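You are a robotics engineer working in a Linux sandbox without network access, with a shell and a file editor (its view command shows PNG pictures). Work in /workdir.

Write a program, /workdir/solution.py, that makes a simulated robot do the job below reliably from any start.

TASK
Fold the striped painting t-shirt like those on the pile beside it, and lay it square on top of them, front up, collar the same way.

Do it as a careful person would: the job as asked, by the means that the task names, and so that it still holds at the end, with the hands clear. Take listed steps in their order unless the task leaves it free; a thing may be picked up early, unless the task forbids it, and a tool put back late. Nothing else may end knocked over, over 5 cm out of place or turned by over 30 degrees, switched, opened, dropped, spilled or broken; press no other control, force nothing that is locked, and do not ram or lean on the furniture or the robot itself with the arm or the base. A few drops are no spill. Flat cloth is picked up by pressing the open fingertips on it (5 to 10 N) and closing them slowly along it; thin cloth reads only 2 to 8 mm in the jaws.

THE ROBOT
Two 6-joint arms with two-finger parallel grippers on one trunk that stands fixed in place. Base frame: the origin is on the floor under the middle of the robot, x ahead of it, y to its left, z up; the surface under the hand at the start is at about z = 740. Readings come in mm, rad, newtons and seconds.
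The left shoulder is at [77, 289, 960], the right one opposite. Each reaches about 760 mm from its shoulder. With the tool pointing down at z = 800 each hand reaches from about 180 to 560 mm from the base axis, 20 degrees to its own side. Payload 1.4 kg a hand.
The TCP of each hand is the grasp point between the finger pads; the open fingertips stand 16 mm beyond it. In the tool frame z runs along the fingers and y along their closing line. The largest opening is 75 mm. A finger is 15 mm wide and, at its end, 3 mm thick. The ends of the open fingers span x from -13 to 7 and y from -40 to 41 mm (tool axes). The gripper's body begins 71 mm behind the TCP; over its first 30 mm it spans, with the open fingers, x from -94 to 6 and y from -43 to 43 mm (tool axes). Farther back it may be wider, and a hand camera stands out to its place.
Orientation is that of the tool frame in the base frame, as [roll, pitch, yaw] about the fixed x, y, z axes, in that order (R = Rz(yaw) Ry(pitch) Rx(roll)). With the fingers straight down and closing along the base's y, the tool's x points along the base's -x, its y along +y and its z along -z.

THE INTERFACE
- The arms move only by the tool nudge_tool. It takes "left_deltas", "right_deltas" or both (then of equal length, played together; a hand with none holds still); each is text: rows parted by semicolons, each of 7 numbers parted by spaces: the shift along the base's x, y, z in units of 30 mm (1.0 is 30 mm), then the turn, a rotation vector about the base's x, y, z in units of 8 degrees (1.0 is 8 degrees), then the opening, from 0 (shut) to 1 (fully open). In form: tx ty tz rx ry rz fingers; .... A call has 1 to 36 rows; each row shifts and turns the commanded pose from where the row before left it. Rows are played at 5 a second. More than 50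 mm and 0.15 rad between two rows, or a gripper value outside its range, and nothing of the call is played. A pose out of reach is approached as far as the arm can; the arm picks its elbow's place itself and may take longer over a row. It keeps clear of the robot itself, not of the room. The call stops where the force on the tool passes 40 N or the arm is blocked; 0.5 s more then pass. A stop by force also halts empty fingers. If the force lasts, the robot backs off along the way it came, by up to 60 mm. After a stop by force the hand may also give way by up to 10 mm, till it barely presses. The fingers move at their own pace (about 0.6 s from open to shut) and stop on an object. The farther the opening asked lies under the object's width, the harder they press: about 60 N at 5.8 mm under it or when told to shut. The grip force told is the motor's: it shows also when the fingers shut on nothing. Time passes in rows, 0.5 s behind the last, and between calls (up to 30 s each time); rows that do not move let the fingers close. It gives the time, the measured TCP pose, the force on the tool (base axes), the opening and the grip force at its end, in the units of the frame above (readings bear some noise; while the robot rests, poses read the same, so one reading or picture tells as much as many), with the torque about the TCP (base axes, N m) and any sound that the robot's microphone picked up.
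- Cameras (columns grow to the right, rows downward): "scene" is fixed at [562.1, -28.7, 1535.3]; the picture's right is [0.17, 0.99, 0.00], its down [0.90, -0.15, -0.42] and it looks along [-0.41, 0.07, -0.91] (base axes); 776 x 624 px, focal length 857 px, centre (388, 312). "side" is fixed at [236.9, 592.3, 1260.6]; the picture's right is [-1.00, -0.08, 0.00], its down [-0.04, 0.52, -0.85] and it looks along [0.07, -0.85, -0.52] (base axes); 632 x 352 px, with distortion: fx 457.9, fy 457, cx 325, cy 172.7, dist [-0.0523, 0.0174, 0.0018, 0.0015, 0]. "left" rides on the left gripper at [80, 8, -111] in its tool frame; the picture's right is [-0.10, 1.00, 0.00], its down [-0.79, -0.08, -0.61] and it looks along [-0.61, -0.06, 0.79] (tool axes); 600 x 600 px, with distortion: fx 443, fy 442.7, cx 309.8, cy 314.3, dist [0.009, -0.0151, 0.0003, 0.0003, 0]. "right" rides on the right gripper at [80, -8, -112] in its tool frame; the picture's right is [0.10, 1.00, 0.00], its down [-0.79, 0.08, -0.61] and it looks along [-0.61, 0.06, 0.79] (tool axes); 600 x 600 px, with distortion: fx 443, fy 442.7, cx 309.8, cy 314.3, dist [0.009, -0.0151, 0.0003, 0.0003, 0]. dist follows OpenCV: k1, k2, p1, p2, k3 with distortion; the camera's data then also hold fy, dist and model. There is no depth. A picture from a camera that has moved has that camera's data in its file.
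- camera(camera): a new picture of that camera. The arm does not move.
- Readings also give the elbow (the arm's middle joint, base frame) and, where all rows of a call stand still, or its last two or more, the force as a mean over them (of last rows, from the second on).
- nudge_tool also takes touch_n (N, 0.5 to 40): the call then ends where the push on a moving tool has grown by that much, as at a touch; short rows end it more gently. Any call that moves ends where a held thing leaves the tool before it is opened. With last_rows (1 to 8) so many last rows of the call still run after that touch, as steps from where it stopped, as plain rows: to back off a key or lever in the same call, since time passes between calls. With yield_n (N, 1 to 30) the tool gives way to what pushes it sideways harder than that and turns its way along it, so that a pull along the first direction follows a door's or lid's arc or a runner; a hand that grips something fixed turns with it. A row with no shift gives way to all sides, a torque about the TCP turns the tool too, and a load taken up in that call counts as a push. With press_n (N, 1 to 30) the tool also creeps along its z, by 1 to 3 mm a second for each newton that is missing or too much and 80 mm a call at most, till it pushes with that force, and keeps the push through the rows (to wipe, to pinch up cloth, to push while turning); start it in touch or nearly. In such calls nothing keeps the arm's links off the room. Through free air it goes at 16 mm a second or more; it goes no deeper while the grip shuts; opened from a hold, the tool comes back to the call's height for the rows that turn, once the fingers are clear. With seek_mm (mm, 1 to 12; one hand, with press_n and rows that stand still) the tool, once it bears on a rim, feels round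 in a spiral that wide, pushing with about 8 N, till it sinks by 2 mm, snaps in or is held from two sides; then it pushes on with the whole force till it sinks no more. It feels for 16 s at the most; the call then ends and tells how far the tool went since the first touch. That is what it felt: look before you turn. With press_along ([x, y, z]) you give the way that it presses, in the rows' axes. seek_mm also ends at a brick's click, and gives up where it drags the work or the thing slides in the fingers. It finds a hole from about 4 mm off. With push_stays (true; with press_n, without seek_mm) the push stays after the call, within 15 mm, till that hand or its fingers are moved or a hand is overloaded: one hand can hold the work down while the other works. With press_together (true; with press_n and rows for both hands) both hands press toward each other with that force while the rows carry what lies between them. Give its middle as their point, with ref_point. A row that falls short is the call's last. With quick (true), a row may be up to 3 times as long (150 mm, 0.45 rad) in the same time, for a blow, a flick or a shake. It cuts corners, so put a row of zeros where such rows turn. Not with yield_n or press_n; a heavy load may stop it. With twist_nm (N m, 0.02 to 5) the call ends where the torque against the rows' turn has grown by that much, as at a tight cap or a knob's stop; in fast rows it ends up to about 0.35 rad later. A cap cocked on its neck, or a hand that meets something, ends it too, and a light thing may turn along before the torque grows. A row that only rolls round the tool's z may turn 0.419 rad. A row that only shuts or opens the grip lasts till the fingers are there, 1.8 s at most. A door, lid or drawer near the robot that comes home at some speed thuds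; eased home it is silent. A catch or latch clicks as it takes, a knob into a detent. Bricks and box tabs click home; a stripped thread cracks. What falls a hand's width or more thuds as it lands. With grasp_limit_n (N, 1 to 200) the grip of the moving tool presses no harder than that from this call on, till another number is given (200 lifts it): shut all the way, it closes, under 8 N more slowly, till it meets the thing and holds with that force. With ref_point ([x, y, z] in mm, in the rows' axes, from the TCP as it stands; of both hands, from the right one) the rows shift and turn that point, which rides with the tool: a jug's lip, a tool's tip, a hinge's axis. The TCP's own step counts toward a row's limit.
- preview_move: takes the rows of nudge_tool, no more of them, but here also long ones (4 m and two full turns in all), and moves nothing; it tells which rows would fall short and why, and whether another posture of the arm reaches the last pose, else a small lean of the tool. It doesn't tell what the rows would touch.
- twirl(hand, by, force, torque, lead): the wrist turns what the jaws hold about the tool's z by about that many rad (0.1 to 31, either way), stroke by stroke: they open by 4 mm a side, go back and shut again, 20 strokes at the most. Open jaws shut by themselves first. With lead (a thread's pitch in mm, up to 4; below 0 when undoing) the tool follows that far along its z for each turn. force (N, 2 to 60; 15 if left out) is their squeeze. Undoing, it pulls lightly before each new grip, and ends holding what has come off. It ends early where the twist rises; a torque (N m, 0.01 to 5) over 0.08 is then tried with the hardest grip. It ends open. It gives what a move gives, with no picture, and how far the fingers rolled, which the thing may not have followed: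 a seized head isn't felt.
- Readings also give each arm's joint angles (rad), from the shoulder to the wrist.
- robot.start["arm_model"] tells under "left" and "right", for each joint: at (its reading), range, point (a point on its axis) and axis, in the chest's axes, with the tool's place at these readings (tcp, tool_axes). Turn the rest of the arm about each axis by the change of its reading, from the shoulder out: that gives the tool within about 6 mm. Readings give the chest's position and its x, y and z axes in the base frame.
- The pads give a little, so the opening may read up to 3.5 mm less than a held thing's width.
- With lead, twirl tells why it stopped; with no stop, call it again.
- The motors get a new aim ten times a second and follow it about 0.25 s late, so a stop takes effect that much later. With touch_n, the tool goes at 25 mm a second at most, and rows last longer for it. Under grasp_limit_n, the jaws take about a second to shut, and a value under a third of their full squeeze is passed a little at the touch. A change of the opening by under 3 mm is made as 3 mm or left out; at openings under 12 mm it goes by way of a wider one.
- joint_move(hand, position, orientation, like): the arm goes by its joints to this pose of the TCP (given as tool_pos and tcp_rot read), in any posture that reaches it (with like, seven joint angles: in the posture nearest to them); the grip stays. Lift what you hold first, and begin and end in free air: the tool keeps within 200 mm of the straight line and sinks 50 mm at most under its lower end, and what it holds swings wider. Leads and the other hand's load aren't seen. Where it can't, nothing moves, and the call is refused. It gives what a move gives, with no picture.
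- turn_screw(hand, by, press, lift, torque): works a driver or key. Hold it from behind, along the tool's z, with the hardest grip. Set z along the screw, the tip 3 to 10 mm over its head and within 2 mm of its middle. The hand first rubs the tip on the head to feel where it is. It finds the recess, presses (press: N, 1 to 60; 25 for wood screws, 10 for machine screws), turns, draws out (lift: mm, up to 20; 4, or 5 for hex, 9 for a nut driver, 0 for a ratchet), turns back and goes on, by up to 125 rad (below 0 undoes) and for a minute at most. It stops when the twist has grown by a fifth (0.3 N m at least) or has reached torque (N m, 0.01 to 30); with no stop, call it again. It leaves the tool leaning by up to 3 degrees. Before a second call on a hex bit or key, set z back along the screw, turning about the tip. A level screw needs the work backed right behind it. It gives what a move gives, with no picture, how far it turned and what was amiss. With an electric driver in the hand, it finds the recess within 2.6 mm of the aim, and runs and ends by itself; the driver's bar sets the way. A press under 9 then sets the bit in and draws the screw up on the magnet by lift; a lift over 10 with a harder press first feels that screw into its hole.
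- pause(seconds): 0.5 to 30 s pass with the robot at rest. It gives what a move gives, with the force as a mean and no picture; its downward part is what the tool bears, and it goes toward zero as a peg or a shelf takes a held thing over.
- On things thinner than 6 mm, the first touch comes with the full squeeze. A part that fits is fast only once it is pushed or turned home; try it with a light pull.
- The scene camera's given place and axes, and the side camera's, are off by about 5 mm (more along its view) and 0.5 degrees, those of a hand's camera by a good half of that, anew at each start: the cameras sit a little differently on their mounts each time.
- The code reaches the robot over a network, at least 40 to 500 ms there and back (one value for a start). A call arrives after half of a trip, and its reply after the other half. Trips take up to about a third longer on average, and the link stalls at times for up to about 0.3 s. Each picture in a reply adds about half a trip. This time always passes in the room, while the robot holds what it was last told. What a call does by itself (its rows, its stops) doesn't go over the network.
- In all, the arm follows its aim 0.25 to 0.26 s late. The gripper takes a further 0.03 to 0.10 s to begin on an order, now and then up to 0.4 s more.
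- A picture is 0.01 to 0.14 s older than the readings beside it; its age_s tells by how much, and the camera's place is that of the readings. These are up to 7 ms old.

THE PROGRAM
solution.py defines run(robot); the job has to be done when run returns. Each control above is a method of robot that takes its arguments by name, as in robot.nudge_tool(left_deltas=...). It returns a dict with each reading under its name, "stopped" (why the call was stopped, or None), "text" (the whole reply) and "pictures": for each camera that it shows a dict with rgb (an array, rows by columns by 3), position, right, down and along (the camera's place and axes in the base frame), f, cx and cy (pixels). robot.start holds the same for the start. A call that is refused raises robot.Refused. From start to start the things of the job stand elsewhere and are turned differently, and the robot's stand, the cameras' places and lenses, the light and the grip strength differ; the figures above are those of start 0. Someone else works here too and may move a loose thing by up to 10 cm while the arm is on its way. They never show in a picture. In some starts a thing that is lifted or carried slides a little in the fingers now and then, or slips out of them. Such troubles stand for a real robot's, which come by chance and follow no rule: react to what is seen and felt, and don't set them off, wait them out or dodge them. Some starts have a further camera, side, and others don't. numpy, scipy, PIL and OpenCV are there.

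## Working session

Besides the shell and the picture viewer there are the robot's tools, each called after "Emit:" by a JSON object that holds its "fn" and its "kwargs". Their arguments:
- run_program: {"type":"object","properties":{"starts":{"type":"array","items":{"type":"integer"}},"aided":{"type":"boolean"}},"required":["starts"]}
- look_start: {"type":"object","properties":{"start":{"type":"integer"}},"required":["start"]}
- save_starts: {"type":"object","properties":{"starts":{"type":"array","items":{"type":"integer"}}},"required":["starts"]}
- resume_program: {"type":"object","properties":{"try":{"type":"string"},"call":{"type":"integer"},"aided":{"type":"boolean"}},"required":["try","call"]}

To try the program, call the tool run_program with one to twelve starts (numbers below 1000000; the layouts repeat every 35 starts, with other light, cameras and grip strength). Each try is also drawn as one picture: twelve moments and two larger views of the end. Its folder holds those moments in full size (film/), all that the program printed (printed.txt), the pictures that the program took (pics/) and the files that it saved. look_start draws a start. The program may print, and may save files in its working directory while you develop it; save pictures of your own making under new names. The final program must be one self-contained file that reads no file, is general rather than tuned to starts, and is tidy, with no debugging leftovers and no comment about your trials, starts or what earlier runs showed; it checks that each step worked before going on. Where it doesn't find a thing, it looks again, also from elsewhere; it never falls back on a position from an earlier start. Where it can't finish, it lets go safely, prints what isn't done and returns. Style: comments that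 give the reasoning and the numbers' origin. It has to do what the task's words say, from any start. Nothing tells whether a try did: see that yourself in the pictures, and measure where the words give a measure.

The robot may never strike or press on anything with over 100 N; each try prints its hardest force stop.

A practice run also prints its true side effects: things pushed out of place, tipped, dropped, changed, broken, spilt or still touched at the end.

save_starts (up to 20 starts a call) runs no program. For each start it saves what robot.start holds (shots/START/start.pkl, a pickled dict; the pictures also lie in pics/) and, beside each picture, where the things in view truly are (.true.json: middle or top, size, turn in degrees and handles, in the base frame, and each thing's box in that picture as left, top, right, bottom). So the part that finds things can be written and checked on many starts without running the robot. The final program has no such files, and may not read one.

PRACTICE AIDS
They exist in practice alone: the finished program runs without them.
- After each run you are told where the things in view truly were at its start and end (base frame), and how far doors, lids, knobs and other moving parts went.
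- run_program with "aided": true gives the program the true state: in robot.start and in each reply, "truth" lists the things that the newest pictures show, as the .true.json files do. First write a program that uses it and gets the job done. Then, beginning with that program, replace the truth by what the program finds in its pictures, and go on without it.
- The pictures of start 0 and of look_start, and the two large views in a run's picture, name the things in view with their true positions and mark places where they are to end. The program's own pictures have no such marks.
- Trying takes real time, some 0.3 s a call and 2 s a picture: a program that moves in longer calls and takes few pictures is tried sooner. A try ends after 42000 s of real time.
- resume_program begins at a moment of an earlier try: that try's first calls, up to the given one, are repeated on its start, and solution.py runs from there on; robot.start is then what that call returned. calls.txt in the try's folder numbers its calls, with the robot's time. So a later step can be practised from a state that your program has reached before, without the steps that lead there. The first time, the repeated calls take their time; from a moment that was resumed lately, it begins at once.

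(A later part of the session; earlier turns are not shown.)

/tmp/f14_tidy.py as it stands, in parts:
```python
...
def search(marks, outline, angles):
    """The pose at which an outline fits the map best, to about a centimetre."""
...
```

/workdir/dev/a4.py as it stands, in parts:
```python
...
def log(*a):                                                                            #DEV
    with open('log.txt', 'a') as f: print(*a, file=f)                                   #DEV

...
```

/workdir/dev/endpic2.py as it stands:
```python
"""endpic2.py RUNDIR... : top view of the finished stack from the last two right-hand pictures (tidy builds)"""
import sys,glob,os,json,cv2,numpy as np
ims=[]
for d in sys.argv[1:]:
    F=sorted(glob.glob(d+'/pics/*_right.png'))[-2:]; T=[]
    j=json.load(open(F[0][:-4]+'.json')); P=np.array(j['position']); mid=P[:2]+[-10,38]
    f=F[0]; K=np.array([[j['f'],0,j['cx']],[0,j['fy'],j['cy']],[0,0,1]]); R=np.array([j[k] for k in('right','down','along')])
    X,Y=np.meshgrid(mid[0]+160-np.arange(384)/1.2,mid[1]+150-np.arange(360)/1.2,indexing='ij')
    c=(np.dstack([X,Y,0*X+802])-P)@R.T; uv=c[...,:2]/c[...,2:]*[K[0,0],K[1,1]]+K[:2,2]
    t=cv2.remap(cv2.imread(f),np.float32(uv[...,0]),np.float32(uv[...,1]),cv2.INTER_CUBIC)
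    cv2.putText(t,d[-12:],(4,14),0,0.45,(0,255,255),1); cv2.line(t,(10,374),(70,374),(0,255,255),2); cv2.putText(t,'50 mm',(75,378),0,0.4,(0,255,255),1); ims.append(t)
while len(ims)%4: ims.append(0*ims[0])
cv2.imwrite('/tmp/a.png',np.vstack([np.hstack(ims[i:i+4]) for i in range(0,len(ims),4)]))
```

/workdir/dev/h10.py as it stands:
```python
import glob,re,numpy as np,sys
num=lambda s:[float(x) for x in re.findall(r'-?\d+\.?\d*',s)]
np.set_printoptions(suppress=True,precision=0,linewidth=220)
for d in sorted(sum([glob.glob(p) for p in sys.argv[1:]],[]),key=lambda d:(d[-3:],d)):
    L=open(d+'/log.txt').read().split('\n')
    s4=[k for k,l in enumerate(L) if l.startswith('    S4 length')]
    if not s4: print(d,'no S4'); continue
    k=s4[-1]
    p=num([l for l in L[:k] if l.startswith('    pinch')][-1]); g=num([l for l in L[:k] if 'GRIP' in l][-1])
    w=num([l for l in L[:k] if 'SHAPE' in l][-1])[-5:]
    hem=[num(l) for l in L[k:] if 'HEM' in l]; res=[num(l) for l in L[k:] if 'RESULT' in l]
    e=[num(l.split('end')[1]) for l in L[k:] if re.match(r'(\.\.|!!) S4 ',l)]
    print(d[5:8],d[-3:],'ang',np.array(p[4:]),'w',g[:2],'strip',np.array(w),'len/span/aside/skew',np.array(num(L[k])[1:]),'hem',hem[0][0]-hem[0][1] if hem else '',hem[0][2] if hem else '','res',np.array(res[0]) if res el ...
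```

Emit:
{"fn": "run_program", "kwargs": {"starts": [284,287,238,302,281,209,233,316,320,184,241,305], "aided": true}}

```text
start 284: the program ran to its end; ended at 230 s after 158 calls; force stops 0; side effects: none; picture: runs/028_start284/film.png
truly, at the start (base frame, mm): striped t-shirt middle [473.0, 106.0, 742.0], its own corners (two of the hem, then the upper outer ends) [[222.0, 242.0, 742.0], [265.0, -89.0, 742.0], [619.0, -130.0, 743.0], [555.0, 371.0, 743.0]], the middle of its top edge [674.0, 132.0, 742.0], 100% lying open; folded striped t-shirt middle [330.0, -375.0, 771.0], turned -89.0 degrees; folded striped t-shirt middle [340.0, -371.0, 750.0], turned -91.0 degrees
truly, at the end (base frame, mm): striped t-shirt middle [326.0, -370.0, 794.0], its own corners (two of the hem, then the upper outer ends) [[422.0, -339.0, 792.0], [410.0, -383.0, 796.0], [362.0, -323.0, 795.0], [374.0, -379.0, 787.0]], the middle of its top edge [433.0, -374.0, 789.0], 28% lying open; folded striped t-shirt middle [328.0, -376.0, 771.0], turned -90.0 degrees; folded striped t-shirt middle [343.0, -378.0, 750.0], turned -91.0 degrees

start 287: the program ran to its end; ended at 270 s after 160 calls; force stops 0; side effects: none; picture: runs/028_start287/film.png
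truly, at the start (base frame, mm): striped t-shirt middle [446.0, 98.0, 742.0], its own corners (two of the hem, then the upper outer ends) [[186.0, 215.0, 742.0], [252.0, -111.0, 742.0], [609.0, -126.0, 743.0], [508.0, 368.0, 743.0]], the middle of its top edge [645.0, 139.0, 742.0], 100% lying open; folded striped t-shirt middle [330.0, -375.0, 771.0], turned -89.0 degrees; folded striped t-shirt middle [340.0, -371.0, 750.0], turned -91.0 degrees
truly, at the end (base frame, mm): striped t-shirt middle [342.0, -371.0, 794.0], its own corners (two of the hem, then the upper outer ends) [[431.0, -343.0, 792.0], [435.0, -393.0, 790.0], [360.0, -324.0, 796.0], [384.0, -384.0, 786.0]], the middle of its top edge [450.0, -375.0, 781.0], 28% lying open; folded striped t-shirt middle [335.0, -365.0, 771.0], turned -90.0 degrees; folded striped t-shirt middle [353.0, -363.0, 750.0], turned -88.0 degrees

start 238: the program ran to its end; ended at 220 s after 142 calls; force stops 0; side effects: none; picture: runs/028_start238/film.png
truly, at the start (base frame, mm): striped t-shirt middle [422.0, 12.0, 742.0], its own corners (two of the hem, then the upper outer ends) [[188.0, 175.0, 742.0], [193.0, -158.0, 742.0], [541.0, -238.0, 743.0], [533.0, 266.0, 743.0]], the middle of its top edge [625.0, 16.0, 742.0], 100% lying open
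truly, at the end (base frame, mm): striped t-shirt middle [391.0, -477.0, 793.0], its own corners (two of the hem, then the upper outer ends) [[482.0, -438.0, 793.0], [476.0, -497.0, 791.0], [415.0, -430.0, 804.0], [445.0, -435.0, 794.0]], the middle of its top edge [499.0, -482.0, 784.0], 28% lying open; folded striped t-shirt middle [387.0, -471.0, 771.0], turned -90.0 degrees; folded striped t-shirt middle [400.0, -474.0, 750.0], turned -91.0 degrees

start 302: the program ran to its end; ended at 323 s after 177 calls; force stops 0; side effects: none; picture: runs/028_start302/film.png
truly, at the start (base frame, mm): striped t-shirt middle [418.0, 42.0, 742.0], its own corners (two of the hem, then the upper outer ends) [[203.0, 229.0, 742.0], [172.0, -102.0, 742.0], [509.0, -220.0, 743.0], [556.0, 282.0, 743.0]], the middle of its top edge [620.0, 23.0, 742.0], 100% lying open; folded striped t-shirt middle [330.0, -425.0, 771.0], turned -89.0 degrees; folded striped t-shirt middle [340.0, -421.0, 750.0], turned -91.0 degrees
truly, at the end (base frame, mm): striped t-shirt middle [313.0, -420.0, 794.0], its own corners (two of the hem, then the upper outer ends) [[404.0, -386.0, 792.0], [389.0, -429.0, 787.0], [376.0, -391.0, 797.0], [366.0, -419.0, 786.0]], the middle of its top edge [422.0, -428.0, 783.0], 29% lying open; folded striped t-shirt middle [313.0, -421.0, 771.0], turned -92.0 degrees; folded striped t-shirt middle [326.0, -426.0, 750.0], turned -92.0 degrees

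start 281: the program ran to its end; ended at 248 s after 148 calls; force stops 0; side effects: none; picture: runs/028_start281/film.png
truly, at the start (base frame, mm): striped t-shirt middle [411.0, -8.0, 742.0], its own corners (two of the hem, then the upper outer ends) [[177.0, 155.0, 742.0], [183.0, -178.0, 742.0], [530.0, -258.0, 743.0], [522.0, 246.0, 743.0]], the middle of its top edge [614.0, -4.0, 742.0], 100% lying open; folded striped t-shirt middle [330.0, -425.0, 771.0], turned -89.0 degrees; folded striped t-shirt middle [340.0, -421.0, 750.0], turned -91.0 degrees
truly, at the end (base frame, mm): striped t-shirt middle [334.0, -426.0, 795.0], its own corners (two of the hem, then the upper outer ends) [[424.0, -406.0, 792.0], [406.0, -433.0, 790.0], [374.0, -376.0, 801.0], [395.0, -409.0, 794.0]], the middle of its top edge [442.0, -421.0, 790.0], 27% lying open; folded striped t-shirt middle [331.0, -427.0, 771.0], turned -90.0 degrees; folded striped t-shirt middle [343.0, -430.0, 750.0], turned -91.0 degrees

start 209: the program ran to its end; ended at 292 s after 177 calls; force stops 0; side effects: none; picture: runs/028_start209/film.png
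truly, at the start (base frame, mm): striped t-shirt middle [451.0, 79.0, 742.0], its own corners (two of the hem, then the upper outer ends) [[191.0, 198.0, 742.0], [256.0, -129.0, 742.0], [613.0, -146.0, 743.0], [514.0, 349.0, 743.0]], the middle of its top edge [650.0, 119.0, 742.0], 100% lying open; folded striped t-shirt middle [330.0, -375.0, 771.0], turned -89.0 degrees; folded striped t-shirt middle [340.0, -371.0, 750.0], turned -91.0 degrees
truly, at the end (base frame, mm): striped t-shirt middle [328.0, -385.0, 794.0], its own corners (two of the hem, then the upper outer ends) [[429.0, -351.0, 792.0], [411.0, -419.0, 788.0], [322.0, -342.0, 813.0], [363.0, -353.0, 792.0]], the middle of its top edge [435.0, -382.0, 786.0], 28% lying open; folded striped t-shirt middle [333.0, -374.0, 771.0], turned -91.0 degrees; folded striped t-shirt middle [347.0, -379.0, 750.0], turned -91.0 degrees

start 233: the program ran to its end; ended at 291 s after 183 calls; force stops 0; side effects: none; picture: runs/028_start233/film.png
truly, at the start (base frame, mm): striped t-shirt middle [402.0, 40.0, 742.0], its own corners (two of the hem, then the upper outer ends) [[165.0, 199.0, 742.0], [176.0, -133.0, 742.0], [525.0, -208.0, 743.0], [509.0, 296.0, 743.0]], the middle of its top edge [605.0, 47.0, 742.0], 100% lying open; folded striped t-shirt middle [330.0, -425.0, 771.0], turned -89.0 degrees; folded striped t-shirt middle [340.0, -421.0, 750.0], turned -91.0 degrees
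truly, at the end (base frame, mm): striped t-shirt middle [327.0, -435.0, 795.0], its own corners (two of the hem, then the upper outer ends) [[429.0, -413.0, 793.0], [427.0, -462.0, 789.0], [298.0, -420.0, 796.0], [384.0, -389.0, 797.0]], the middle of its top edge [434.0, -428.0, 791.0], 27% lying open; folded striped t-shirt middle [330.0, -425.0, 771.0], turned -92.0 degrees; folded striped t-shirt middle [347.0, -430.0, 750.0], turned -91.0 degrees

start 316: the program ran to its end; ended at 280 s after 193 calls; force stops 0; side effects: none; picture: runs/028_start316/film.png
truly, at the start (base frame, mm): striped t-shirt middle [411.0, -8.0, 742.0], its own corners (two of the hem, then the upper outer ends) [[177.0, 155.0, 742.0], [183.0, -178.0, 742.0], [530.0, -258.0, 743.0], [522.0, 246.0, 743.0]], the middle of its top edge [614.0, -4.0, 742.0], 100% lying open; folded striped t-shirt middle [330.0, -425.0, 771.0], turned -89.0 degrees; folded striped t-shirt middle [340.0, -421.0, 750.0], turned -91.0 degrees
truly, at the end (base frame, mm): striped t-shirt middle [356.0, -405.0, 792.0], its own corners (two of the hem, then the upper outer ends) [[459.0, -447.0, 783.0], [431.0, -521.0, 781.0], [373.0, -386.0, 812.0], [426.0, -336.0, 741.0]], the middle of its top edge [453.0, -394.0, 786.0], 29% lying open; folded striped t-shirt middle [310.0, -447.0, 780.0], turned -104.0 degrees; folded striped t-shirt middle [368.0, -438.0, 750.0], turned -95.0 degrees
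Not done: the shirt is not folded square on the pile (it stands out over the pile's edge by 43 mm).

start 320: the program ran to its end; ended at 268 s after 167 calls; force stops 0; side effects: none; picture: runs/028_start320/film.png
truly, at the start (base frame, mm): striped t-shirt middle [455.0, 38.0, 742.0], its own corners (two of the hem, then the upper outer ends) [[176.0, 98.0, 742.0], [308.0, -207.0, 742.0], [660.0, -148.0, 743.0], [460.0, 315.0, 743.0]], the middle of its top edge [641.0, 118.0, 742.0], 100% lying open; folded striped t-shirt middle [330.0, -425.0, 771.0], turned -89.0 degrees; folded striped t-shirt middle [340.0, -421.0, 750.0], turned -91.0 degrees
truly, at the end (base frame, mm): striped t-shirt middle [324.0, -430.0, 794.0], its own corners (two of the hem, then the upper outer ends) [[401.0, -402.0, 792.0], [402.0, -440.0, 797.0], [357.0, -378.0, 799.0], [377.0, -422.0, 787.0]], the middle of its top edge [439.0, -451.0, 777.0], 29% lying open; folded striped t-shirt middle [321.0, -423.0, 771.0], turned -91.0 degrees; folded striped t-shirt middle [332.0, -426.0, 750.0], turned -91.0 degrees

start 184: the program ran to its end; ended at 249 s after 170 calls; force stops 0; side effects: none; picture: runs/028_start184/film.png
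truly, at the start (base frame, mm): striped t-shirt middle [528.0, 93.0, 742.0], its own corners (two of the hem, then the upper outer ends) [[302.0, 267.0, 742.0], [291.0, -66.0, 742.0], [635.0, -163.0, 743.0], [651.0, 342.0, 743.0]], the middle of its top edge [731.0, 87.0, 742.0], 100% lying open; folded striped t-shirt middle [430.0, -325.0, 771.0], turned -89.0 degrees; folded striped t-shirt middle [440.0, -320.0, 750.0], turned -91.0 degrees
truly, at the end (base frame, mm): striped t-shirt middle [434.0, -346.0, 793.0], its own corners (two of the hem, then the upper outer ends) [[534.0, -341.0, 792.0], [528.0, -385.0, 791.0], [452.0, -329.0, 793.0], [490.0, -325.0, 790.0]], the middle of its top edge [536.0, -351.0, 795.0], 27% lying open; folded striped t-shirt middle [458.0, -323.0, 771.0], turned -91.0 degrees; folded striped t-shirt middle [465.0, -328.0, 750.0], turned -91.0 degrees
Not done: the shirt is not folded square on the pile (it stands out over the pile's edge by 27 mm).

start 241: the program ran to its end; ended at 266 s after 180 calls; force stops 0; side effects: none; picture: runs/028_start241/film.png
truly, at the start (base frame, mm): striped t-shirt middle [416.0, 103.0, 742.0], its own corners (two of the hem, then the upper outer ends) [[184.0, 269.0, 742.0], [185.0, -64.0, 742.0], [532.0, -149.0, 743.0], [530.0, 356.0, 743.0]], the middle of its top edge [619.0, 104.0, 742.0], 100% lying open; folded striped t-shirt middle [330.0, -375.0, 771.0], turned -89.0 degrees; folded striped t-shirt middle [340.0, -371.0, 750.0], turned -91.0 degrees
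truly, at the end (base frame, mm): striped t-shirt middle [333.0, -380.0, 795.0], its own corners (two of the hem, then the upper outer ends) [[424.0, -357.0, 796.0], [425.0, -404.0, 791.0], [335.0, -341.0, 816.0], [344.0, -379.0, 797.0]], the middle of its top edge [443.0, -378.0, 784.0], 28% lying open; folded striped t-shirt middle [337.0, -378.0, 771.0], turned -90.0 degrees; folded striped t-shirt middle [351.0, -381.0, 750.0], turned -91.0 degrees

start 305: the program ran to its end; ended at 269 s after 140 calls; force stops 0; side effects: none; picture: runs/028_start305/film.png
truly, at the start (base frame, mm): striped t-shirt middle [444.0, 118.0, 742.0], its own corners (two of the hem, then the upper outer ends) [[250.0, 326.0, 742.0], [184.0, 0.0, 742.0], [507.0, -152.0, 743.0], [606.0, 343.0, 743.0]], the middle of its top edge [643.0, 78.0, 742.0], 100% lying open; folded striped t-shirt middle [330.0, -375.0, 771.0], turned -89.0 degrees; folded striped t-shirt middle [340.0, -371.0, 750.0], turned -91.0 degrees
truly, at the end (base frame, mm): striped t-shirt middle [317.0, -377.0, 795.0], its own corners (two of the hem, then the upper outer ends) [[404.0, -357.0, 793.0], [408.0, -396.0, 788.0], [327.0, -346.0, 813.0], [364.0, -364.0, 794.0]], the middle of its top edge [423.0, -395.0, 783.0], 28% lying open; folded striped t-shirt middle [322.0, -377.0, 771.0], turned -92.0 degrees; folded striped t-shirt middle [337.0, -380.0, 750.0], turned -92.0 degrees
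```

```bash
cd /workdir; python3 dev/h10.py 'runs/028_*'; grep -E "leant|TROUBLE|STOPPED" runs/028_*/log.txt | cut -c1-200; for s in 316 184; do echo == $s; grep -E "PILE|OFF|SKIM|TRUTH pile|RESULT|HEM" runs/028_start$s/log.txt | cut -c1-150 | grep -v "TRUTH pile hirt"; done | head -120
```

```text
028 184 ang [-56.  20.   7.  30.  24.   7.] w [2.6, 2.2] strip [181. 175. 178. 177. 173.] len/span/aside/skew [397. 142.  -0.  -7.] hem 12.0 19.0 res [ -5. -26. -13.   6.]
028 209 ang [-58.  20.   7.  29.  15.   7.] w [3.1, 2.6] strip [180. 178. 180. 189. 184.] len/span/aside/skew [397. 145.   1.  -5.] hem 3.0 7.0 res [  6. -12.   3.   1.]
028 233 ang [-57.  20.   7.  30.  16.   7.] w [5.1, 1.8] strip [175. 174. 173. 183. 182.] len/span/aside/skew [400. 138.   1.  -2.] hem -8.0 1.0 res [ 6. -8.  2.  1.]
028 238 ang [-58.  20.   7.  29.  16.   7.] w [3.1, 2.6] strip [181. 179. 183. 185. 182.] len/span/aside/skew [396. 146.   2.  -4.] hem 5.0 -2.0 res [  6. -10.   5.  -2.]
028 241 ang [-58.  20.   7.  29.  16.   7.] w [3.6, 2.1] strip [176. 175. 176. 180. 175.] len/span/aside/skew [401. 138.   1.  -4.] hem -3.0 10.0 res [ 6. -3.  5.  0.]
028 281 ang [-56.  20.   7.  31.  22.   7.] w [3.4, 3.1] strip [184. 176. 176. 175. 170.] len/span/aside/skew [396. 148.  -0.  -3.] hem 0.0 -0.0 res [ 6. -3. 14.  8.]
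028 284 ang [-58.  20.   7.  29.  16.   7.] w [4.0, 2.5] strip [184. 176. 174. 178. 175.] len/span/aside/skew [393. 147.  -2.   0.] hem -2.0 24.0 res [ 5. -2.  9.  9.]
028 287 ang [-58.  20.   7.  29.  13.   7.] w [2.7, 2.1] strip [180. 180. 180. 186. 178.] len/span/aside/skew [399. 143.   0.  -2.] hem -2.0 -1.0 res [  6. -12.  20.   2.]
028 302 ang [-58.  20.   7.  28.  12.   7.] w [3.2, 2.4] strip [186. 174. 168. 180. 182.] len/span/aside/skew [395. 147.  -3.   6.] hem 7.0 14.0 res [ 7. -8.  6. 12.]
028 305 ang [-60.  20.   7.  27.  18.   7.] w [3.6, 2.6] strip [187. 180. 180. 181. 173.] len/span/aside/skew [393. 147.   1.  -2.] hem 14.0 16.0 res [ 4. -9. -4.  5.]
028 316 ang [-57.  20.   7.  30.  21.   7.] w [2.3, 2.1] strip [177. 171. 168. 168. 169.] len/span/aside/skew [394. 141.  -2.  -2.] hem 15.0 -8.0 res [-34. -43.  -5.  26.]
028 320 ang [-58.  20.   7.  29.  18.   7.] w [2.9, 3.1] strip [185. 179. 180. 181. 174.] len/span/aside/skew [393. 146.   1.  -7.] hem 3.0 -6.0 res [  6. -15.  10.  -2.]
runs/028_start184/log.txt:TROUBLE check_stack Trouble("it stands out over the pile's edge by 27 mm")
runs/028_start302/log.txt:[skim] rows 2 t=268.9 real 10  ['the left wrist leant on something, up to 4 N']
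runs/028_start316/log.txt:TROUBLE check_stack Trouble("it stands out over the pile's edge by 43 mm")
== 316
    PILE [ 327.4 -419.8    0.3  227.8  184.9] meant None agree 1.00 1.00 stripes [-10.  20.  58.  28.]
    TRUTH pile  low [ 340. -421.  750.] [-91.] [0]
    TRUTH pile t up [ 330. -425.  771.] [-89.] [0]
    PILE [ 327.1 -423.1    1.4  225.2  184.4] meant [ 327.4 -419.8    0.3  227.8  184.9] agree 0.85 1.00 stripes [-15.  23.  66.  20.]
    TRUTH pile  low [ 340. -421.  750.] [-91.] [0]
    TRUTH pile t up [ 330. -425.  771.] [-89.] [0]
    OFF [ -56.9 -269.4] -76.40317444709102
    SKIM want [ nan 756.] lift [0. 0.] tips [ 363.2  242.1  998.5  330.6 -532.9  753.3]
    SKIM want [ nan 751.] lift [0.  2.7] tips [ 363.1  242.1  998.5  330.  -513.   750.4]
    SKIM want [ nan 751.] lift [0.  3.3] tips [ 363.1  242.1  998.5  332.6 -475.1  753.7]
    SKIM want [ nan 751.] lift [0.  0.6] tips [ 363.1  242.1  998.5  333.6 -431.   749.8]
    SKIM want [ nan 751.] lift [0.  1.8] tips [ 363.1  242.1  998.6  332.7 -387.1  748.9]
    SKIM want [ nan 751.] lift [0. 4.] tips [ 363.1  242.1  998.6  333.2 -343.   752.3]
    SKIM want [ nan 751.] lift [0.  2.6] tips [ 363.1  242.1  998.6  334.9 -299.2  752. ]
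    PILE [ 329.4 -209.     3.8  225.2  185.4] meant [ 327.1 -205.     1.4  227.8  184.9] agree 0.91 1.00 stripes [-12.  22.  42.  25.]
    TRUTH pile  low [ 341. -205.  750.] [-88.] [0]
    TRUTH pile t up [ 329. -208.  771.] [-86.] [0]
    OFF [-100.1  -59.6] -73.99741818562438
    SKIM want [756. 756.] lift [0. 0.] tips [ 322.9 -105.5  756.9  333.9 -317.2  752.3]
    SKIM want [749. 752.] lift [-0.9  3.7] tips [ 326.4 -118.9  747.4  337.9 -301.5  753.3]
    SKIM want [749. 752.] lift [0.7 2.4] tips [ 326.  -120.4  747.6  338.2 -300.   754. ]
    SKIM want [749. 752.] lift [2.1 0.3] tips [ 320.1 -131.6  746.1  419.1 -285.   751.8]
    SKIM want [749. 752.] lift [5.  0.6] tips [ 345.6 -172.7  762.8  471.8 -245.6  749.5]
    SKIM want [749. 752.] lift [-8.  3.] tips [ 367.5 -161.6  747.4  507.9 -190.8  748.1]
    PILE [ 421.4 -211.5   76.8  238.8  175.4] meant [ 439.9 -171.9   77.8  227.8  184.9] agree 0.96 0.99 stripes [-10.  26.  59.  24.]
    TRUTH pile t up [ 413. -211.  776.] [-26.] [37]
    OFF [ -9.7 -42.6] -1.0026523761317065
    SKIM want [756. 756.] lift [0. 0.] tips [ 321.7 -187.8  755.5  526.2 -233.9  760.6]
    SKIM want [749. 752.] lift [ 0.5 -4.6] tips [ 337.6 -193.6  750.9  511.7 -231.   753.1]
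    SKIM want [749. 752.] lift [-1.4 -5.8] tips [ 350.1 -193.4  753.8  490.7 -229.4  746.1]
    SKIM want [749. 752.] lift [-6.2  0.2] tips [ 365.  -161.5  747.9  509.2 -187.1  743.4]
    PILE [ 424.1 -174.    78.1  244.6  174.9] meant [ 439.9 -171.9   77.8  227.8  184.9] agree 0.91 0.99 stripes [-7. 28. 67. 21.]
    TRUTH pile t up [ 425. -178.  776.] [-25.] [47]
    OFF [-14.9  -5.3] 0.39002407303931363
    SKIM want [756. 756.] lift [0. 0.] tips [ 321.4 -154.2  757.4  529.6 -197.   759.5]
    SKIM want [749. 752.] lift [-1.4 -3.5] tips [ 339.8 -156.8  750.   514.7 -194.2  754.2]
    SKIM want [749. 752.] lift [-2.4 -5.7] tips [ 353.6 -164.5  760.3  498.8 -188.2  745.1]
    SKIM want [749. 752.] lift [-8.   1.2] tips [ 368.9 -162.2  753.   507.1 -188.1  742.6]
    PILE [ 423.8 -171.8   76.9  243.1  173.5] meant [ 439.9 -171.9   77.8  227.8  184.9] agree 0.91 0.98 stripes [-9. 22. 61. 25.]
    TRUTH pile t up [ 421. -172.  777.] [-25.] [49]
    OFF [-15.7  -3.2] -0.8210139754317822
    HEM end 343 expected 328 swing -8 beside -1.00
    RESULT [-33.7 -43. ] [-5.3 25.8]
    PILE [ 443.5 -194.1   87.8  257.6  209.1] meant [ 423.8 -171.8   76.9  227.8  184.9] agree 0.90 0.86 stripes [54. -7. 56. 34.]
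    TRUTH pile  low [ 423. -183.  750.] [-30.] [0]
    TRUTH pile t up [ 455. -209.  771.] [1.] [0]
    SKIM want [756. 756.] lift [0. 0.] tips [ 338.8 -200.7  770.1  556.1 -198.9  760.9]
    SKIM want [749. 752.] lift [-8.  -4.9] tips [ 352.1 -205.1  768.3  553.8 -196.7  760.7]
    SKIM want [749. 752.] lift [-8. -8.] tips [ 360.4 -203.8  768.3  551.5 -197.   755.7]
    SKIM want [749. 752.] lift [-8. -8.] tips [ 341.4 -176.6  768.4  500.7 -237.8  749.6]
    SKIM want [749. 752.] lift [-8.  -5.6] tips [ 326.9 -159.5  767.2  419.6 -279.2  743.8]
    SKIM want [749. 752.] lift [-8.   2.6] tips [ 323.3 -152.9  766.   315.  -290.7  752.6]
    PILE [ 350.4 -198.7    3.7  253.3  215.3] meant [ 317.1 -205.     1.4  227.8  184.9] agree 0.90 0.88 stripes [34. 47. 55. 46.]
    TRUTH pile  low [ 389. -179.  750.] [-77.] [0]
    TRUTH pile t up [ 336. -214.  781.] [-87.] [8]
    SKIM want [ nan 756.] lift [0. 0.] tips [358.8 240.2 995.7 345.5 -86.1 755.3]
    SKIM want [ nan 751.] lift [0.  0.7] tips [ 358.8  240.3  995.8  347.4 -102.9  751.9]
    SKIM want [ nan 751.] lift [ 0.  -0.2] tips [ 358.8  240.3  995.8  349.2 -148.8  751.6]
    SKIM want [ nan 751.] lift [ 0.  -0.9] tips [ 358.8  240.3  995.8  349.9 -193.5  751.4]
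    SKIM want [ nan 751.] lift [ 0.  -1.3] tips [ 358.8  240.2  995.8  350.5 -240.5  750.9]
    SKIM want [ nan 751.] lift [ 0.  -1.2] tips [ 358.9  240.3  995.8  351.2 -285.2  751. ]
    SKIM want [ nan 751.] lift [ 0.  -1.2] tips [ 358.9  240.3  995.8  353.4 -331.5  750.5]
    PILE [ 326.7 -431.3  -13.6  253.8  217.8] meant [ 350.4 -423.1    1.4  227.8  184.9] agree 0.83 0.88 stripes [54. 45. 13. 40.]
    TRUTH pile  low [ 368. -438.  750.] [-95.] [0]
    TRUTH pile t up [ 310. -447.  780.] [-104.] [8]
== 184
    PILE [ 427.7 -323.4    1.9  226.2  185.6] meant None agree 0.91 0.99 stripes [-15.  19.  54.  23.]
    TRUTH pile  low [ 440. -320.  750.] [-91.] [0]
    TRUTH pile t up [ 430. -325.  771.] [-89.] [0]
    PILE [ 429.2 -324.7    2.3  224.4  184.7] meant [ 427.7 -323.4    1.9  226.2  185.6] agree 0.82 1.00 stripes [-16.  16.  55.  22.]
    TRUTH pile  low [ 440. -320.  750.] [-91.] [0]
    TRUTH pile t up [ 430. -325.  771.] [-89.] [0]
    PILE [ 428.9 -322.8    2.   225.3  185.5] meant [ 429.2 -324.7    2.3  226.2  185.6] agree 0.80 1.00 stripes [-16.  20.  58.  19.]
    TRUTH pile  low [ 440. -320.  750.] [-91.] [0]
    TRUTH pile t up [ 430. -325.  771.] [-89.] [0]
    PILE [ 429.2 -323.4    2.1  224.6  185.1] meant [ 428.9 -322.8    2.   226.2  185.6] agree 0.84 1.00 stripes [-17.  18.  54.  20.]
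    TRUTH pile  low [ 440. -320.  750.] [-91.] [0]
    TRUTH pile t up [ 430. -325.  771.] [-89.] [0]
    OFF [  -1.4 -148.4] -76.69864474252087
    SKIM want [ nan 756.] lift [0. 0.] tips [ 360.7  242.3 1001.1  434.6 -432.7  753.6]
    SKIM want [ nan 751.] lift [0.  2.4] tips [ 360.7  242.4 1001.1  435.  -413.9  752.2]
    SKIM want [ nan 751.] lift [0.  1.3] tips [ 360.7  242.4 1001.1  437.8 -378.2  751.7]
    SKIM want [ nan 751.] lift [0.  0.6] tips [ 360.7  242.3 1001.1  436.4 -337.3  749.3]
    SKIM want [ nan 751.] lift [0.  2.3] tips [ 360.7  242.3 1001.1  434.6 -298.8  751.1]
    PILE [ 428.7 -210.4    4.7  224.4  185.4] meant [ 429.2 -205.     2.1  226.2  185.6] agree 0.94 1.00 stripes [-12.  23.  54.  27.]
    TRUTH pile  low [ 441. -208.  750.] [-87.] [0]
    TRUTH pile t up [ 428. -211.  771.] [-86.] [0]
    OFF [-23.9 -37.7] -74.06637263231546
    SKIM want [756. 756.] lift [0. 0.] tips [ 420.4 -107.9  760.5  434.9 -318.3  752.8]
    SKIM want [749. 752.] lift [-4.5  3.2] tips [ 423.4 -124.6  747.8  434.9 -301.9  753.8]
    SKIM want [749. 752.] lift [-3.3  1.4] tips [ 421.7 -127.1  747.7  436.5 -299.2  755.6]
    SKIM want [749. 752.] lift [-2.  -2.1] tips [ 388.6 -141.5  745.4  490.6 -285.6  754.5]
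    SKIM want [749. 752.] lift [ 1.6 -4.6] tips [ 381.8 -176.1  760.   516.  -248.3  743.9]
    SKIM want [749. 752.] lift [-8.   3.5] tips [ 384.2 -172.7  748.7  531.2 -194.4  750.5]
    PILE [ 454.5 -176.4   77.2  225.8  186.6] meant [ 459.5 -178.1   78.8  226.2  185.6] agree 0.97 0.99 stripes [-12.  33.  59.  28.]
    TRUTH pile  low [ 466. -171.  750.] [-15.] [0]
    TRUTH pile t up [ 446. -172.  771.] [-10.] [0]
    OFF [-5.2  0.7] -1.5829585375386586
    HEM end 343 expected 331 swing 19 beside -1.00
    RESULT [ -5.3 -26.5] [-12.6   5.9]
    PILE [ 469.9 -183.8   78.8  229.9  219.2] meant [ 454.5 -176.4   77.2  226.2  185.6] agree 0.93 0.95 stripes [-4. 54. 56. 58.]
    TRUTH pile  low [ 466. -171.  750.] [-15.] [0]
    TRUTH pile t up [ 446. -172.  771.] [-10.] [0]
    SKIM want [756. 756.] lift [0. 0.] tips [ 366.4 -165.6  757.   576.3 -204.8  754.6]
    SKIM want [749. 752.] lift [-1.   1.4] tips [ 378.8 -168.8  748.9  564.5 -202.   754.9]
    SKIM want [749. 752.] lift [-0.9 -1.5] tips [ 381.4 -169.3  749.5  563.1 -199.4  751.7]
    SKIM want [749. 752.] lift [-1.4 -1.3] tips [ 384.3 -140.9  747.1  528.5 -245.4  748.2]
    SKIM want [749. 752.] lift [0.4 2.5] tips [ 393.8 -124.8  745.3  477.4 -278.7  748.4]
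    SKIM want [749. 752.] lift [4.1 6.1] tips [ 416.4 -118.5  751.9  428.8 -292.5  759.2]
    PILE [ 435.2 -204.5    9.9  234.   210.2] meant [ 419.2 -205.     2.1  226.2  185.6] agree 0.91 0.97 stripes [-5. 51. 65. 55.]
    TRUTH pile  low [ 452. -194.  750.] [-80.] [0]
    TRUTH pile t up [ 443. -188.  771.] [-78.] [0]
    SKIM want [ nan 756.] lift [0. 0.] tips [360.6 241.6 999.9 419.7 -92.  754.2]
    SKIM want [ nan 751.] lift [0.  1.8] tips [ 360.6  241.6  999.9  423.7 -109.   751.4]
    SKIM want [ nan 751.] lift [0.  1.4] tips [ 360.6  241.5 1000.   427.4 -149.4  750.3]
    SKIM want [ nan 751.] lift [0.  2.1] tips [ 360.7  241.5 1000.   431.6 -188.8  749.6]
    SKIM want [ nan 751.] lift [0.  3.5] tips [ 360.7  241.5 1000.   437.2 -226.4  751.3]
    PILE [ 442.8 -338.6    0.8  240.8  207.7] meant [ 435.2 -323.4    2.1  226.2  185.6] agree 0.82 0.94 stripes [-4. 53. 56. 50.]
    TRUTH pile  low [ 465. -328.  750.] [-91.] [0]
```

```bash
cd /workdir; python3 dev/endpic2.py runs/028_start*
```

```text
(no output)
```

View /tmp/a.png

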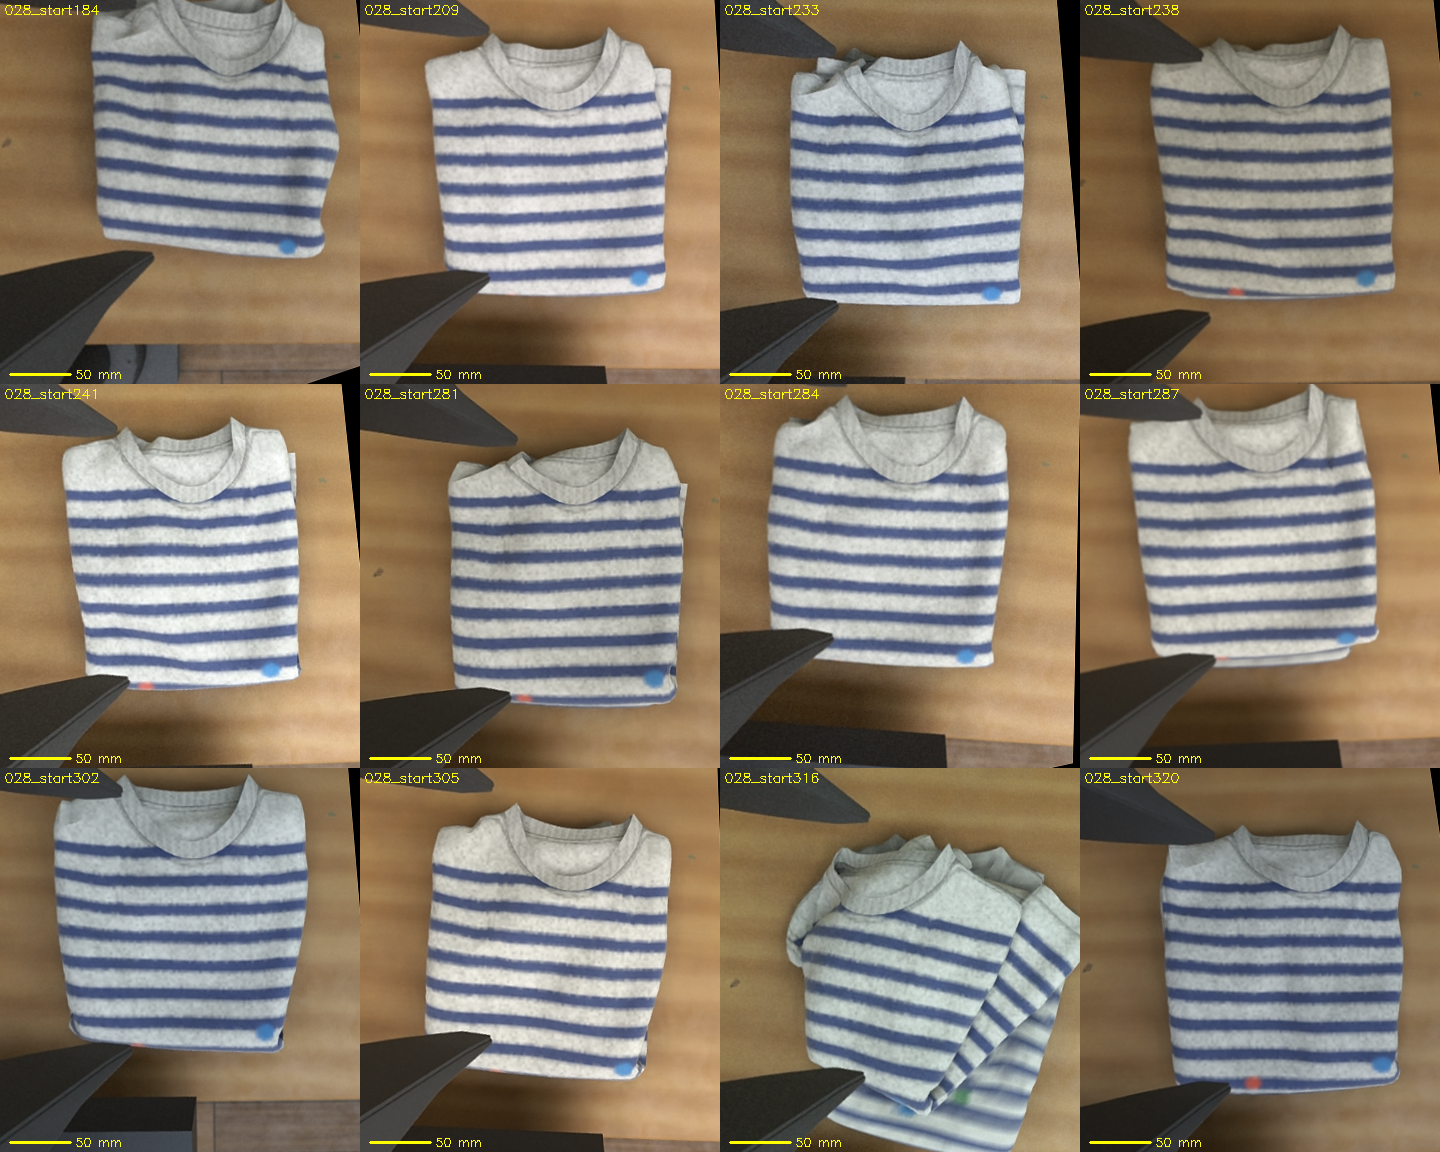

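```bash
cd /workdir; cat > dev/h12.py <<'E'
import glob,re,numpy as np,sys
num=lambda s:[float(x) for x in re.findall(r'-?\d+\.?\d*',s)]
np.set_printoptions(suppress=True,precision=0,linewidth=220)
"""first clamp of each run: per sliding leg the left hand's end angles, and tips less the goal"""
for d in sorted(sum([glob.glob(p) for p in sys.argv[2:]],[]),key=lambda d:(d[-3:],d)):
    L=open(d+'/log.txt').read().split('\n')
    cl=[k for k,l in enumerate(L) if re.match(r'(\.\.|!!) to clamp',l)]
    s4=[k for k,l in enumerate(L) if l.startswith('    S4 length')]
    k=cl[0] if sys.argv[1]=='0' else [c for c in cl if c>s4[-1]][0]
    out=[]; n=0
    for j in range(k,len(L)):
        if re.match(r'(\.\.|!!) lag',L[j]): break
        if re.match(r'(\.\.|!!) skim',L[j]):
            n+=1
            if n<=3: continue
            e=num(L[j].split('end')[1]); sp=re.search(r'spare (\d+)',L[j])[1]
            sk=num([l for l in L[j:j+8] if 'SKIM' in l][0]); o=np.array(sk[4:7])-[e[0],e[1],sk[0]]
            out.append('%s s%s lift%3.0f off%s'%(np.array(e[3:6]),sp,sk[2],o))
    print(d[5:8],d[-3:],len(cl),' | '.join(out))
E
python3 dev/h12.py 0 'runs/028_*' 'runs/023_*' | sed 's/\. / /g; s/\.\]/]/g'
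```

```text
028 184 2 [-139    0   41] s0 lift -2 off[-2 -0 -4] | [-110    0   42] s0 lift  2 off[10 -4 11] | [-94   1  43] s0 lift -8 off[  8 -11  -0]
028 209 3 [-140    0   41] s0 lift -3 off[-2 -4 -0] | [-112    0   42] s0 lift -3 off[-2 -3 -1] | [-96   0  43] s0 lift -2 off[ -5 -13  -1]
023 229 4 [-141    0   40] s0 lift  3 off[-5  1 -2] | [-112    0   40] s0 lift  5 off[-4 -2  2] | [-95  -2  44] s0 lift  3 off[ 9 -2  3]
023 233 2 [-140    0   40] s0 lift -2 off[-3  1 -3] | [-112    0   40] s0 lift  1 off[-3 -1 -0] | [-95   0  40] s0 lift  1 off[ -6 -10   0]
028 233 4 [-140    0   41] s0 lift -1 off[-1  1 -2] | [-111    0   42] s0 lift  1 off[-3 -1 -1] | [-95   1  43] s0 lift  2 off[ -7 -15   1]
023 237 6 [-141    0   40] s0 lift -2 off[-2  5 -3] | [-112    0   40] s0 lift  1 off[-3  1 -2] | [-95   1  42] s0 lift  2 off[-5 -7 -1]
023 238 4 [-140    0   40] s0 lift -0 off[ 1 -4  7] | [-111    0   40] s0 lift -7 off[ 4 -2 -0] | [-95   0  40] s0 lift -7 off[  1 -11  -1]
028 238 2 [-140    0   41] s0 lift -1 off[ 1  1 -2] | [-112    0   42] s0 lift  0 off[-1 -0  1] | [-95   0  43] s0 lift -1 off[-4 -9 -2]
023 241 2 [-140    0   40] s0 lift  1 off[-4 -1  2] | [-112    0   40] s0 lift -2 off[-2 -2  1] | [-95  -0  41] s0 lift -3 off[-3 -4 -3]
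028 241 4 [-140    0   41] s0 lift -0 off[-2 -0  1] | [-112    0   42] s0 lift -1 off[-2 -2  3] | [-95   0  43] s0 lift -4 off[-4 -9 -3]
023 280 2 [-140    0   40] s0 lift -3 off[-0 -6  1] | [-111    0   40] s0 lift -3 off[ 1 -1 -0] | [-94   0  40] s0 lift -3 off[ -1 -14  -0]
028 281 2 [-139    0   41] s0 lift -3 off[ 1 -2 -0] | [-110    0   42] s0 lift -2 off[ 0 -0 -1] | [-93  -0  43] s0 lift -1 off[-1 -8 -0]
023 284 2 [-140    0   40] s0 lift -3 off[-2 -4 -1] | [-112    0   40] s0 lift -3 off[-0 -0  0] | [-95   0  40] s0 lift -3 off[-2 -8  1]
028 284 2 [-140    0   41] s0 lift -2 off[-4 -1 -2] | [-112    0   42] s0 lift  1 off[-4 -0  1] | [-95  -0  43] s0 lift -1 off[-5 -9  1]
023 287 4 [-140    0   40] s0 lift  1 off[-3  1 -1] | [-112    0   40] s0 lift  2 off[-4 -0  3] | [-95  -0  41] s0 lift -1 off[-4 -7 -2]
028 287 2 [-140    0   41] s0 lift  1 off[-3  0 -2] | [-112    0   42] s0 lift  3 off[-3 -3  3] | [-95  -0  43] s0 lift  0 off[ -5 -11  -2]
023 302 2 [-141    0   40] s0 lift -8 off[ 9 -9  8] | [-111    0   40] s0 lift -8 off[ 9 -6  9] | [-94   0  40] s0 lift -8 off[  4 -16   9]
028 302 4 [-141    0   41] s0 lift -3 off[ 1 -7  2] | [-112    0   42] s0 lift -6 off[-0 -0 -4] | [-95   0  43] s0 lift -2 off[ -4 -14  -3]
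028 305 2 [-138    0   41] s0 lift -4 off[-3 -2 -2] | [-114    0   42] s0 lift -2 off[-4 -1 -1] | [-97   0  43] s0 lift -1 off[-3 -4 -2]
023 316 2 [-139    0   40] s0 lift  2 off[-4  0 -2] | [-110    0   40] s0 lift  4 off[-4  0  2] | [-94   1  42] s0 lift  2 off[11 -0  2]
028 316 7 [-140    0   41] s0 lift  2 off[-4  5 -3] | [-111    0   42] s0 lift  5 off[11 -7 14] | [-95   0  43] s0 lift -8 off[10 -8 -2]
023 319 2 [-140    0   40] s0 lift  0 off[-4 -2 -2] | [-111    0   40] s0 lift  2 off[-3 -4  2] | [-94  -0  41] s0 lift -0 off[-3 -6 -2]
028 320 2 [-141    1   39] s0 lift  2 off[ 3  1 -2] | [-112    0   41] s0 lift  3 off[3 1 2] | [-94  -3  42] s11 lift  1 off[-0 -5 -0]
023 323 4 [-140    0   40] s0 lift -2 off[-1 -3  0] | [-112    0   40] s0 lift -2 off[-1 -2 -1] | [-95   0  40] s0 lift -1 off[ -5 -12  -0]
```

```bash
cd /workdir; cat > dev/h13.py <<'E'
import glob,re,numpy as np,sys
num=lambda s:[float(x) for x in re.findall(r'-?\d+\.?\d*',s)]
np.set_printoptions(suppress=True,precision=1,linewidth=220)
R=[]
for d in sorted(sum([glob.glob(p) for p in sys.argv[1:]],[]),key=lambda d:(d[-3:],d)):
    L=open(d+'/log.txt').read().split('\n'); z=[]
    for k,l in enumerate(L):
        if l.startswith('    pinch'):
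            j=[i for i in range(k,len(L)) if 'GRIP' in L[i]][0]
            if not L[j-1].strip().startswith('off'): z.append([np.nan]*2); continue
            o=num(L[j-1]); z.append([o[2],o[5]])
    z=np.array(z+[[np.nan]*2]*3)[:3]
    # worst inward slip and rise of the left hand in all sliding legs
    ev=[]; n=0; inclamp=False
    for j,l in enumerate(L):
        if re.match(r'(\.\.|!!) to clamp',l): n=0; inclamp=True
        if re.match(r'(\.\.|!!) lag',l): inclamp=False
        if inclamp and re.match(r'(\.\.|!!) skim',l):
            n+=1
            if n<=3: continue
            e=num(l.split('end')[1]); sk=num([x for x in L[j:j+12] if 'SKIM' in x][0]); o=np.array(sk[4:7])-[e[0],e[1],sk[0]]
            a=np.radians(e[3]+82); ev.append([o[0]*np.cos(a)+o[1]*np.sin(a),o[2]])
    ev=np.array(ev) if ev else np.zeros((1,2))
    print(d[5:8],d[-3:],'L',z[:,0],'R',z[:,1],'inward max %.0f med %.0f rise %.0f'%(ev[:,0].max(),np.median(ev[:,0]),ev[:,1].max()),'legs',len(ev))
    R.append([*z[:,0],*z[:,1],ev[:,0].max(),np.median(ev[:,0]),ev[:,1].max()])
R=np.array(R); R=R[~np.isnan(R).any(1)]; print(R.mean(0),R.std(0)); np.set_printoptions(precision=2); print(np.corrcoef(R.T))
E
python3 dev/h13.py 'runs/028_*' 'runs/023_*' 'runs/024_*'
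```

```text
028 184 L [ 1.2 -0.2  0.4] R [-2.2  5.5 -0.9] inward max 11 med 1 rise 11 legs 6
024 209 L [-1.2 -0.8  0.4] R [-3.2  1.2 -1.6] inward max 2 med -1 rise 4 legs 7
028 209 L [-1.6 -0.3  0.8] R [-2.6  1.4 -1.8] inward max 5 med 1 rise -0 legs 7
023 229 L [ 3.5 -2.3  0.5] R [-2.1  4.3  0. ] inward max 9 med 1 rise 3 legs 6
023 233 L [ 1.2 -2.1  0.3] R [-2.2  3.4 -1.6] inward max 2 med -2 rise 0 legs 6
024 233 L [ 0.7 -1.3 -0.1] R [-2.3  3.6 -1.9] inward max 2 med -1 rise 2 legs 7
028 233 L [ 0.9 -1.3  0.2] R [-2.7  3.5 -2.5] inward max 2 med -2 rise 1 legs 8
023 237 L [-0.5  0.1  0.7] R [-2.7  4.7 -1.7] inward max 3 med -1 rise -0 legs 8
023 238 L [ 1.  -1.3  1.3] R [-2.7  1.5 -1.4] inward max 4 med 1 rise 7 legs 8
024 238 L [ 0.5 -0.1  0.8] R [-3.2  1.9 -1.3] inward max 10 med 1 rise 8 legs 7
028 238 L [ 0.2 -0.4  0.4] R [-3.2  2.3 -1.3] inward max 0 med -1 rise 1 legs 6
023 241 L [-0.6 -0.6 -0.6] R [-3.5  2.2 -2.5] inward max 1 med -1 rise 2 legs 6
024 241 L [-0.9 -0.7 -0.2] R [-2.3  2.9 -1.4] inward max 8 med -2 rise 2 legs 8
028 241 L [-0.9 -0.7 -0.6] R [-2.6  2.8 -1.6] inward max 4 med -0 rise 3 legs 7
023 280 L [1.1 0.2 1. ] R [-0.9  1.8 -0.2] inward max 5 med 4 rise 2 legs 6
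024 281 L [ 0.3 -2.6 -0.1] R [-0.3  4.1  0.8] inward max 6 med 3 rise 1 legs 6
028 281 L [ 0.6 -2.6  0.1] R [-0.8  4.7  0.2] inward max 6 med 3 rise -0 legs 6
023 284 L [-0.2 -1.2  0.2] R [-1.9  5.1 -0.9] inward max 6 med 3 rise 1 legs 6
024 284 L [-0.5 -0.3 -1. ] R [-2.6  4.6 -0.9] inward max 13 med 1 rise 6 legs 8
028 284 L [-0.2 -0.8  0.4] R [-2.7  4.3 -1.5] inward max 2 med -1 rise 1 legs 6
023 287 L [-1.6 -1.5 -1.1] R [-5.3  0.1 -4.2] inward max 4 med -2 rise 3 legs 8
024 287 L [-1.3 -1.9 -0. ] R [-5.9 -0.2 -4.4] inward max 8 med -2 rise 2 legs 7
028 287 L [-1.6 -1.5  0.1] R [-5.5 -0.2 -5.1] inward max 2 med -2 rise 3 legs 6
023 302 L [-0.8  0.3 -0.6] R [-5.3  0.2 -3.8] inward max 12 med 6 rise 9 legs 6
024 302 L [-1.   0.6 -0. ] R [-5.7 -0.1 -4.4] inward max 15 med 2 rise 9 legs 8
028 302 L [-0.8  0.6  0.1] R [-6.2 -0.4 -4.7] inward max 7 med 1 rise 2 legs 8
028 305 L [ 2.4 -1.7  1.6] R [-2.   2.1 -0.6] inward max 1 med -2 rise -1 legs 6
023 316 L [ 0.7 -2.   0. ] R [-1.2  4.1 -0.4] inward max 11 med 1 rise 2 legs 6
024 316 L [ 0.1 -2.6  0.3] R [-1.4  4.2 -0.1] inward max 16 med 13 rise 15 legs 13
028 316 L [-0.6 -2.  -1.2] R [-1.7  3.9 -1.3] inward max 32 med 13 rise 19 legs 8
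023 319 L [ 0.5 -1.1  0.1] R [-2.5  4.5 -0.8] inward max 4 med -0 rise 2 legs 6
024 319 L [ 0.5 -1.5  0.1] R [-2.5  4.5 -0.8] inward max 15 med -0 rise 9 legs 8
024 320 L [ 1.4 -3.2 -0.9] R [-2.6  1.4 -2.4] inward max 17 med 2 rise 6 legs 8
028 320 L [ 2.4 -2.3 -0.4] R [-2.8  1.3 -1.5] inward max 6 med 2 rise 2 legs 6
023 323 L [ 0.7 -1.4  0.7] R [-1.7  5.4 -0.4] inward max 12 med 2 rise 4 legs 8
024 323 L [ 0.6 -0.9  0.3] R [-1.7  5.5 -0. ] inward max 2 med 1 rise 3 legs 7
[ 0.2 -1.1  0.1 -2.8  2.8 -1.6  7.4  1.1  4. ] [1.2 1.  0.6 1.5 1.8 1.5 6.3 3.4 4.4]
[[ 1.   -0.42  0.36  0.53  0.38  0.57 -0.03  0.01 -0.08]
 [-0.42  1.    0.17 -0.42 -0.23 -0.33 -0.18 -0.18 -0.01]
 [ 0.36  0.17  1.    0.23  0.1   0.31 -0.42 -0.2  -0.31]
 [ 0.53 -0.42  0.23  1.    0.78  0.94  0.09  0.29 -0.04]
 [ 0.38 -0.23  0.1   0.78  1.    0.79  0.11  0.18  0.04]
 [ 0.57 -0.33  0.31  0.94  0.79  1.    0.06  0.26 -0.02]
 [-0.03 -0.18 -0.42  0.09  0.11  0.06  1.    0.73  0.83]
 [ 0.01 -0.18 -0.2   0.29  0.18  0.26  0.73  1.    0.74]
 [-0.08 -0.01 -0.31 -0.04  0.04 -0.02  0.83  0.74  1.  ]]
```

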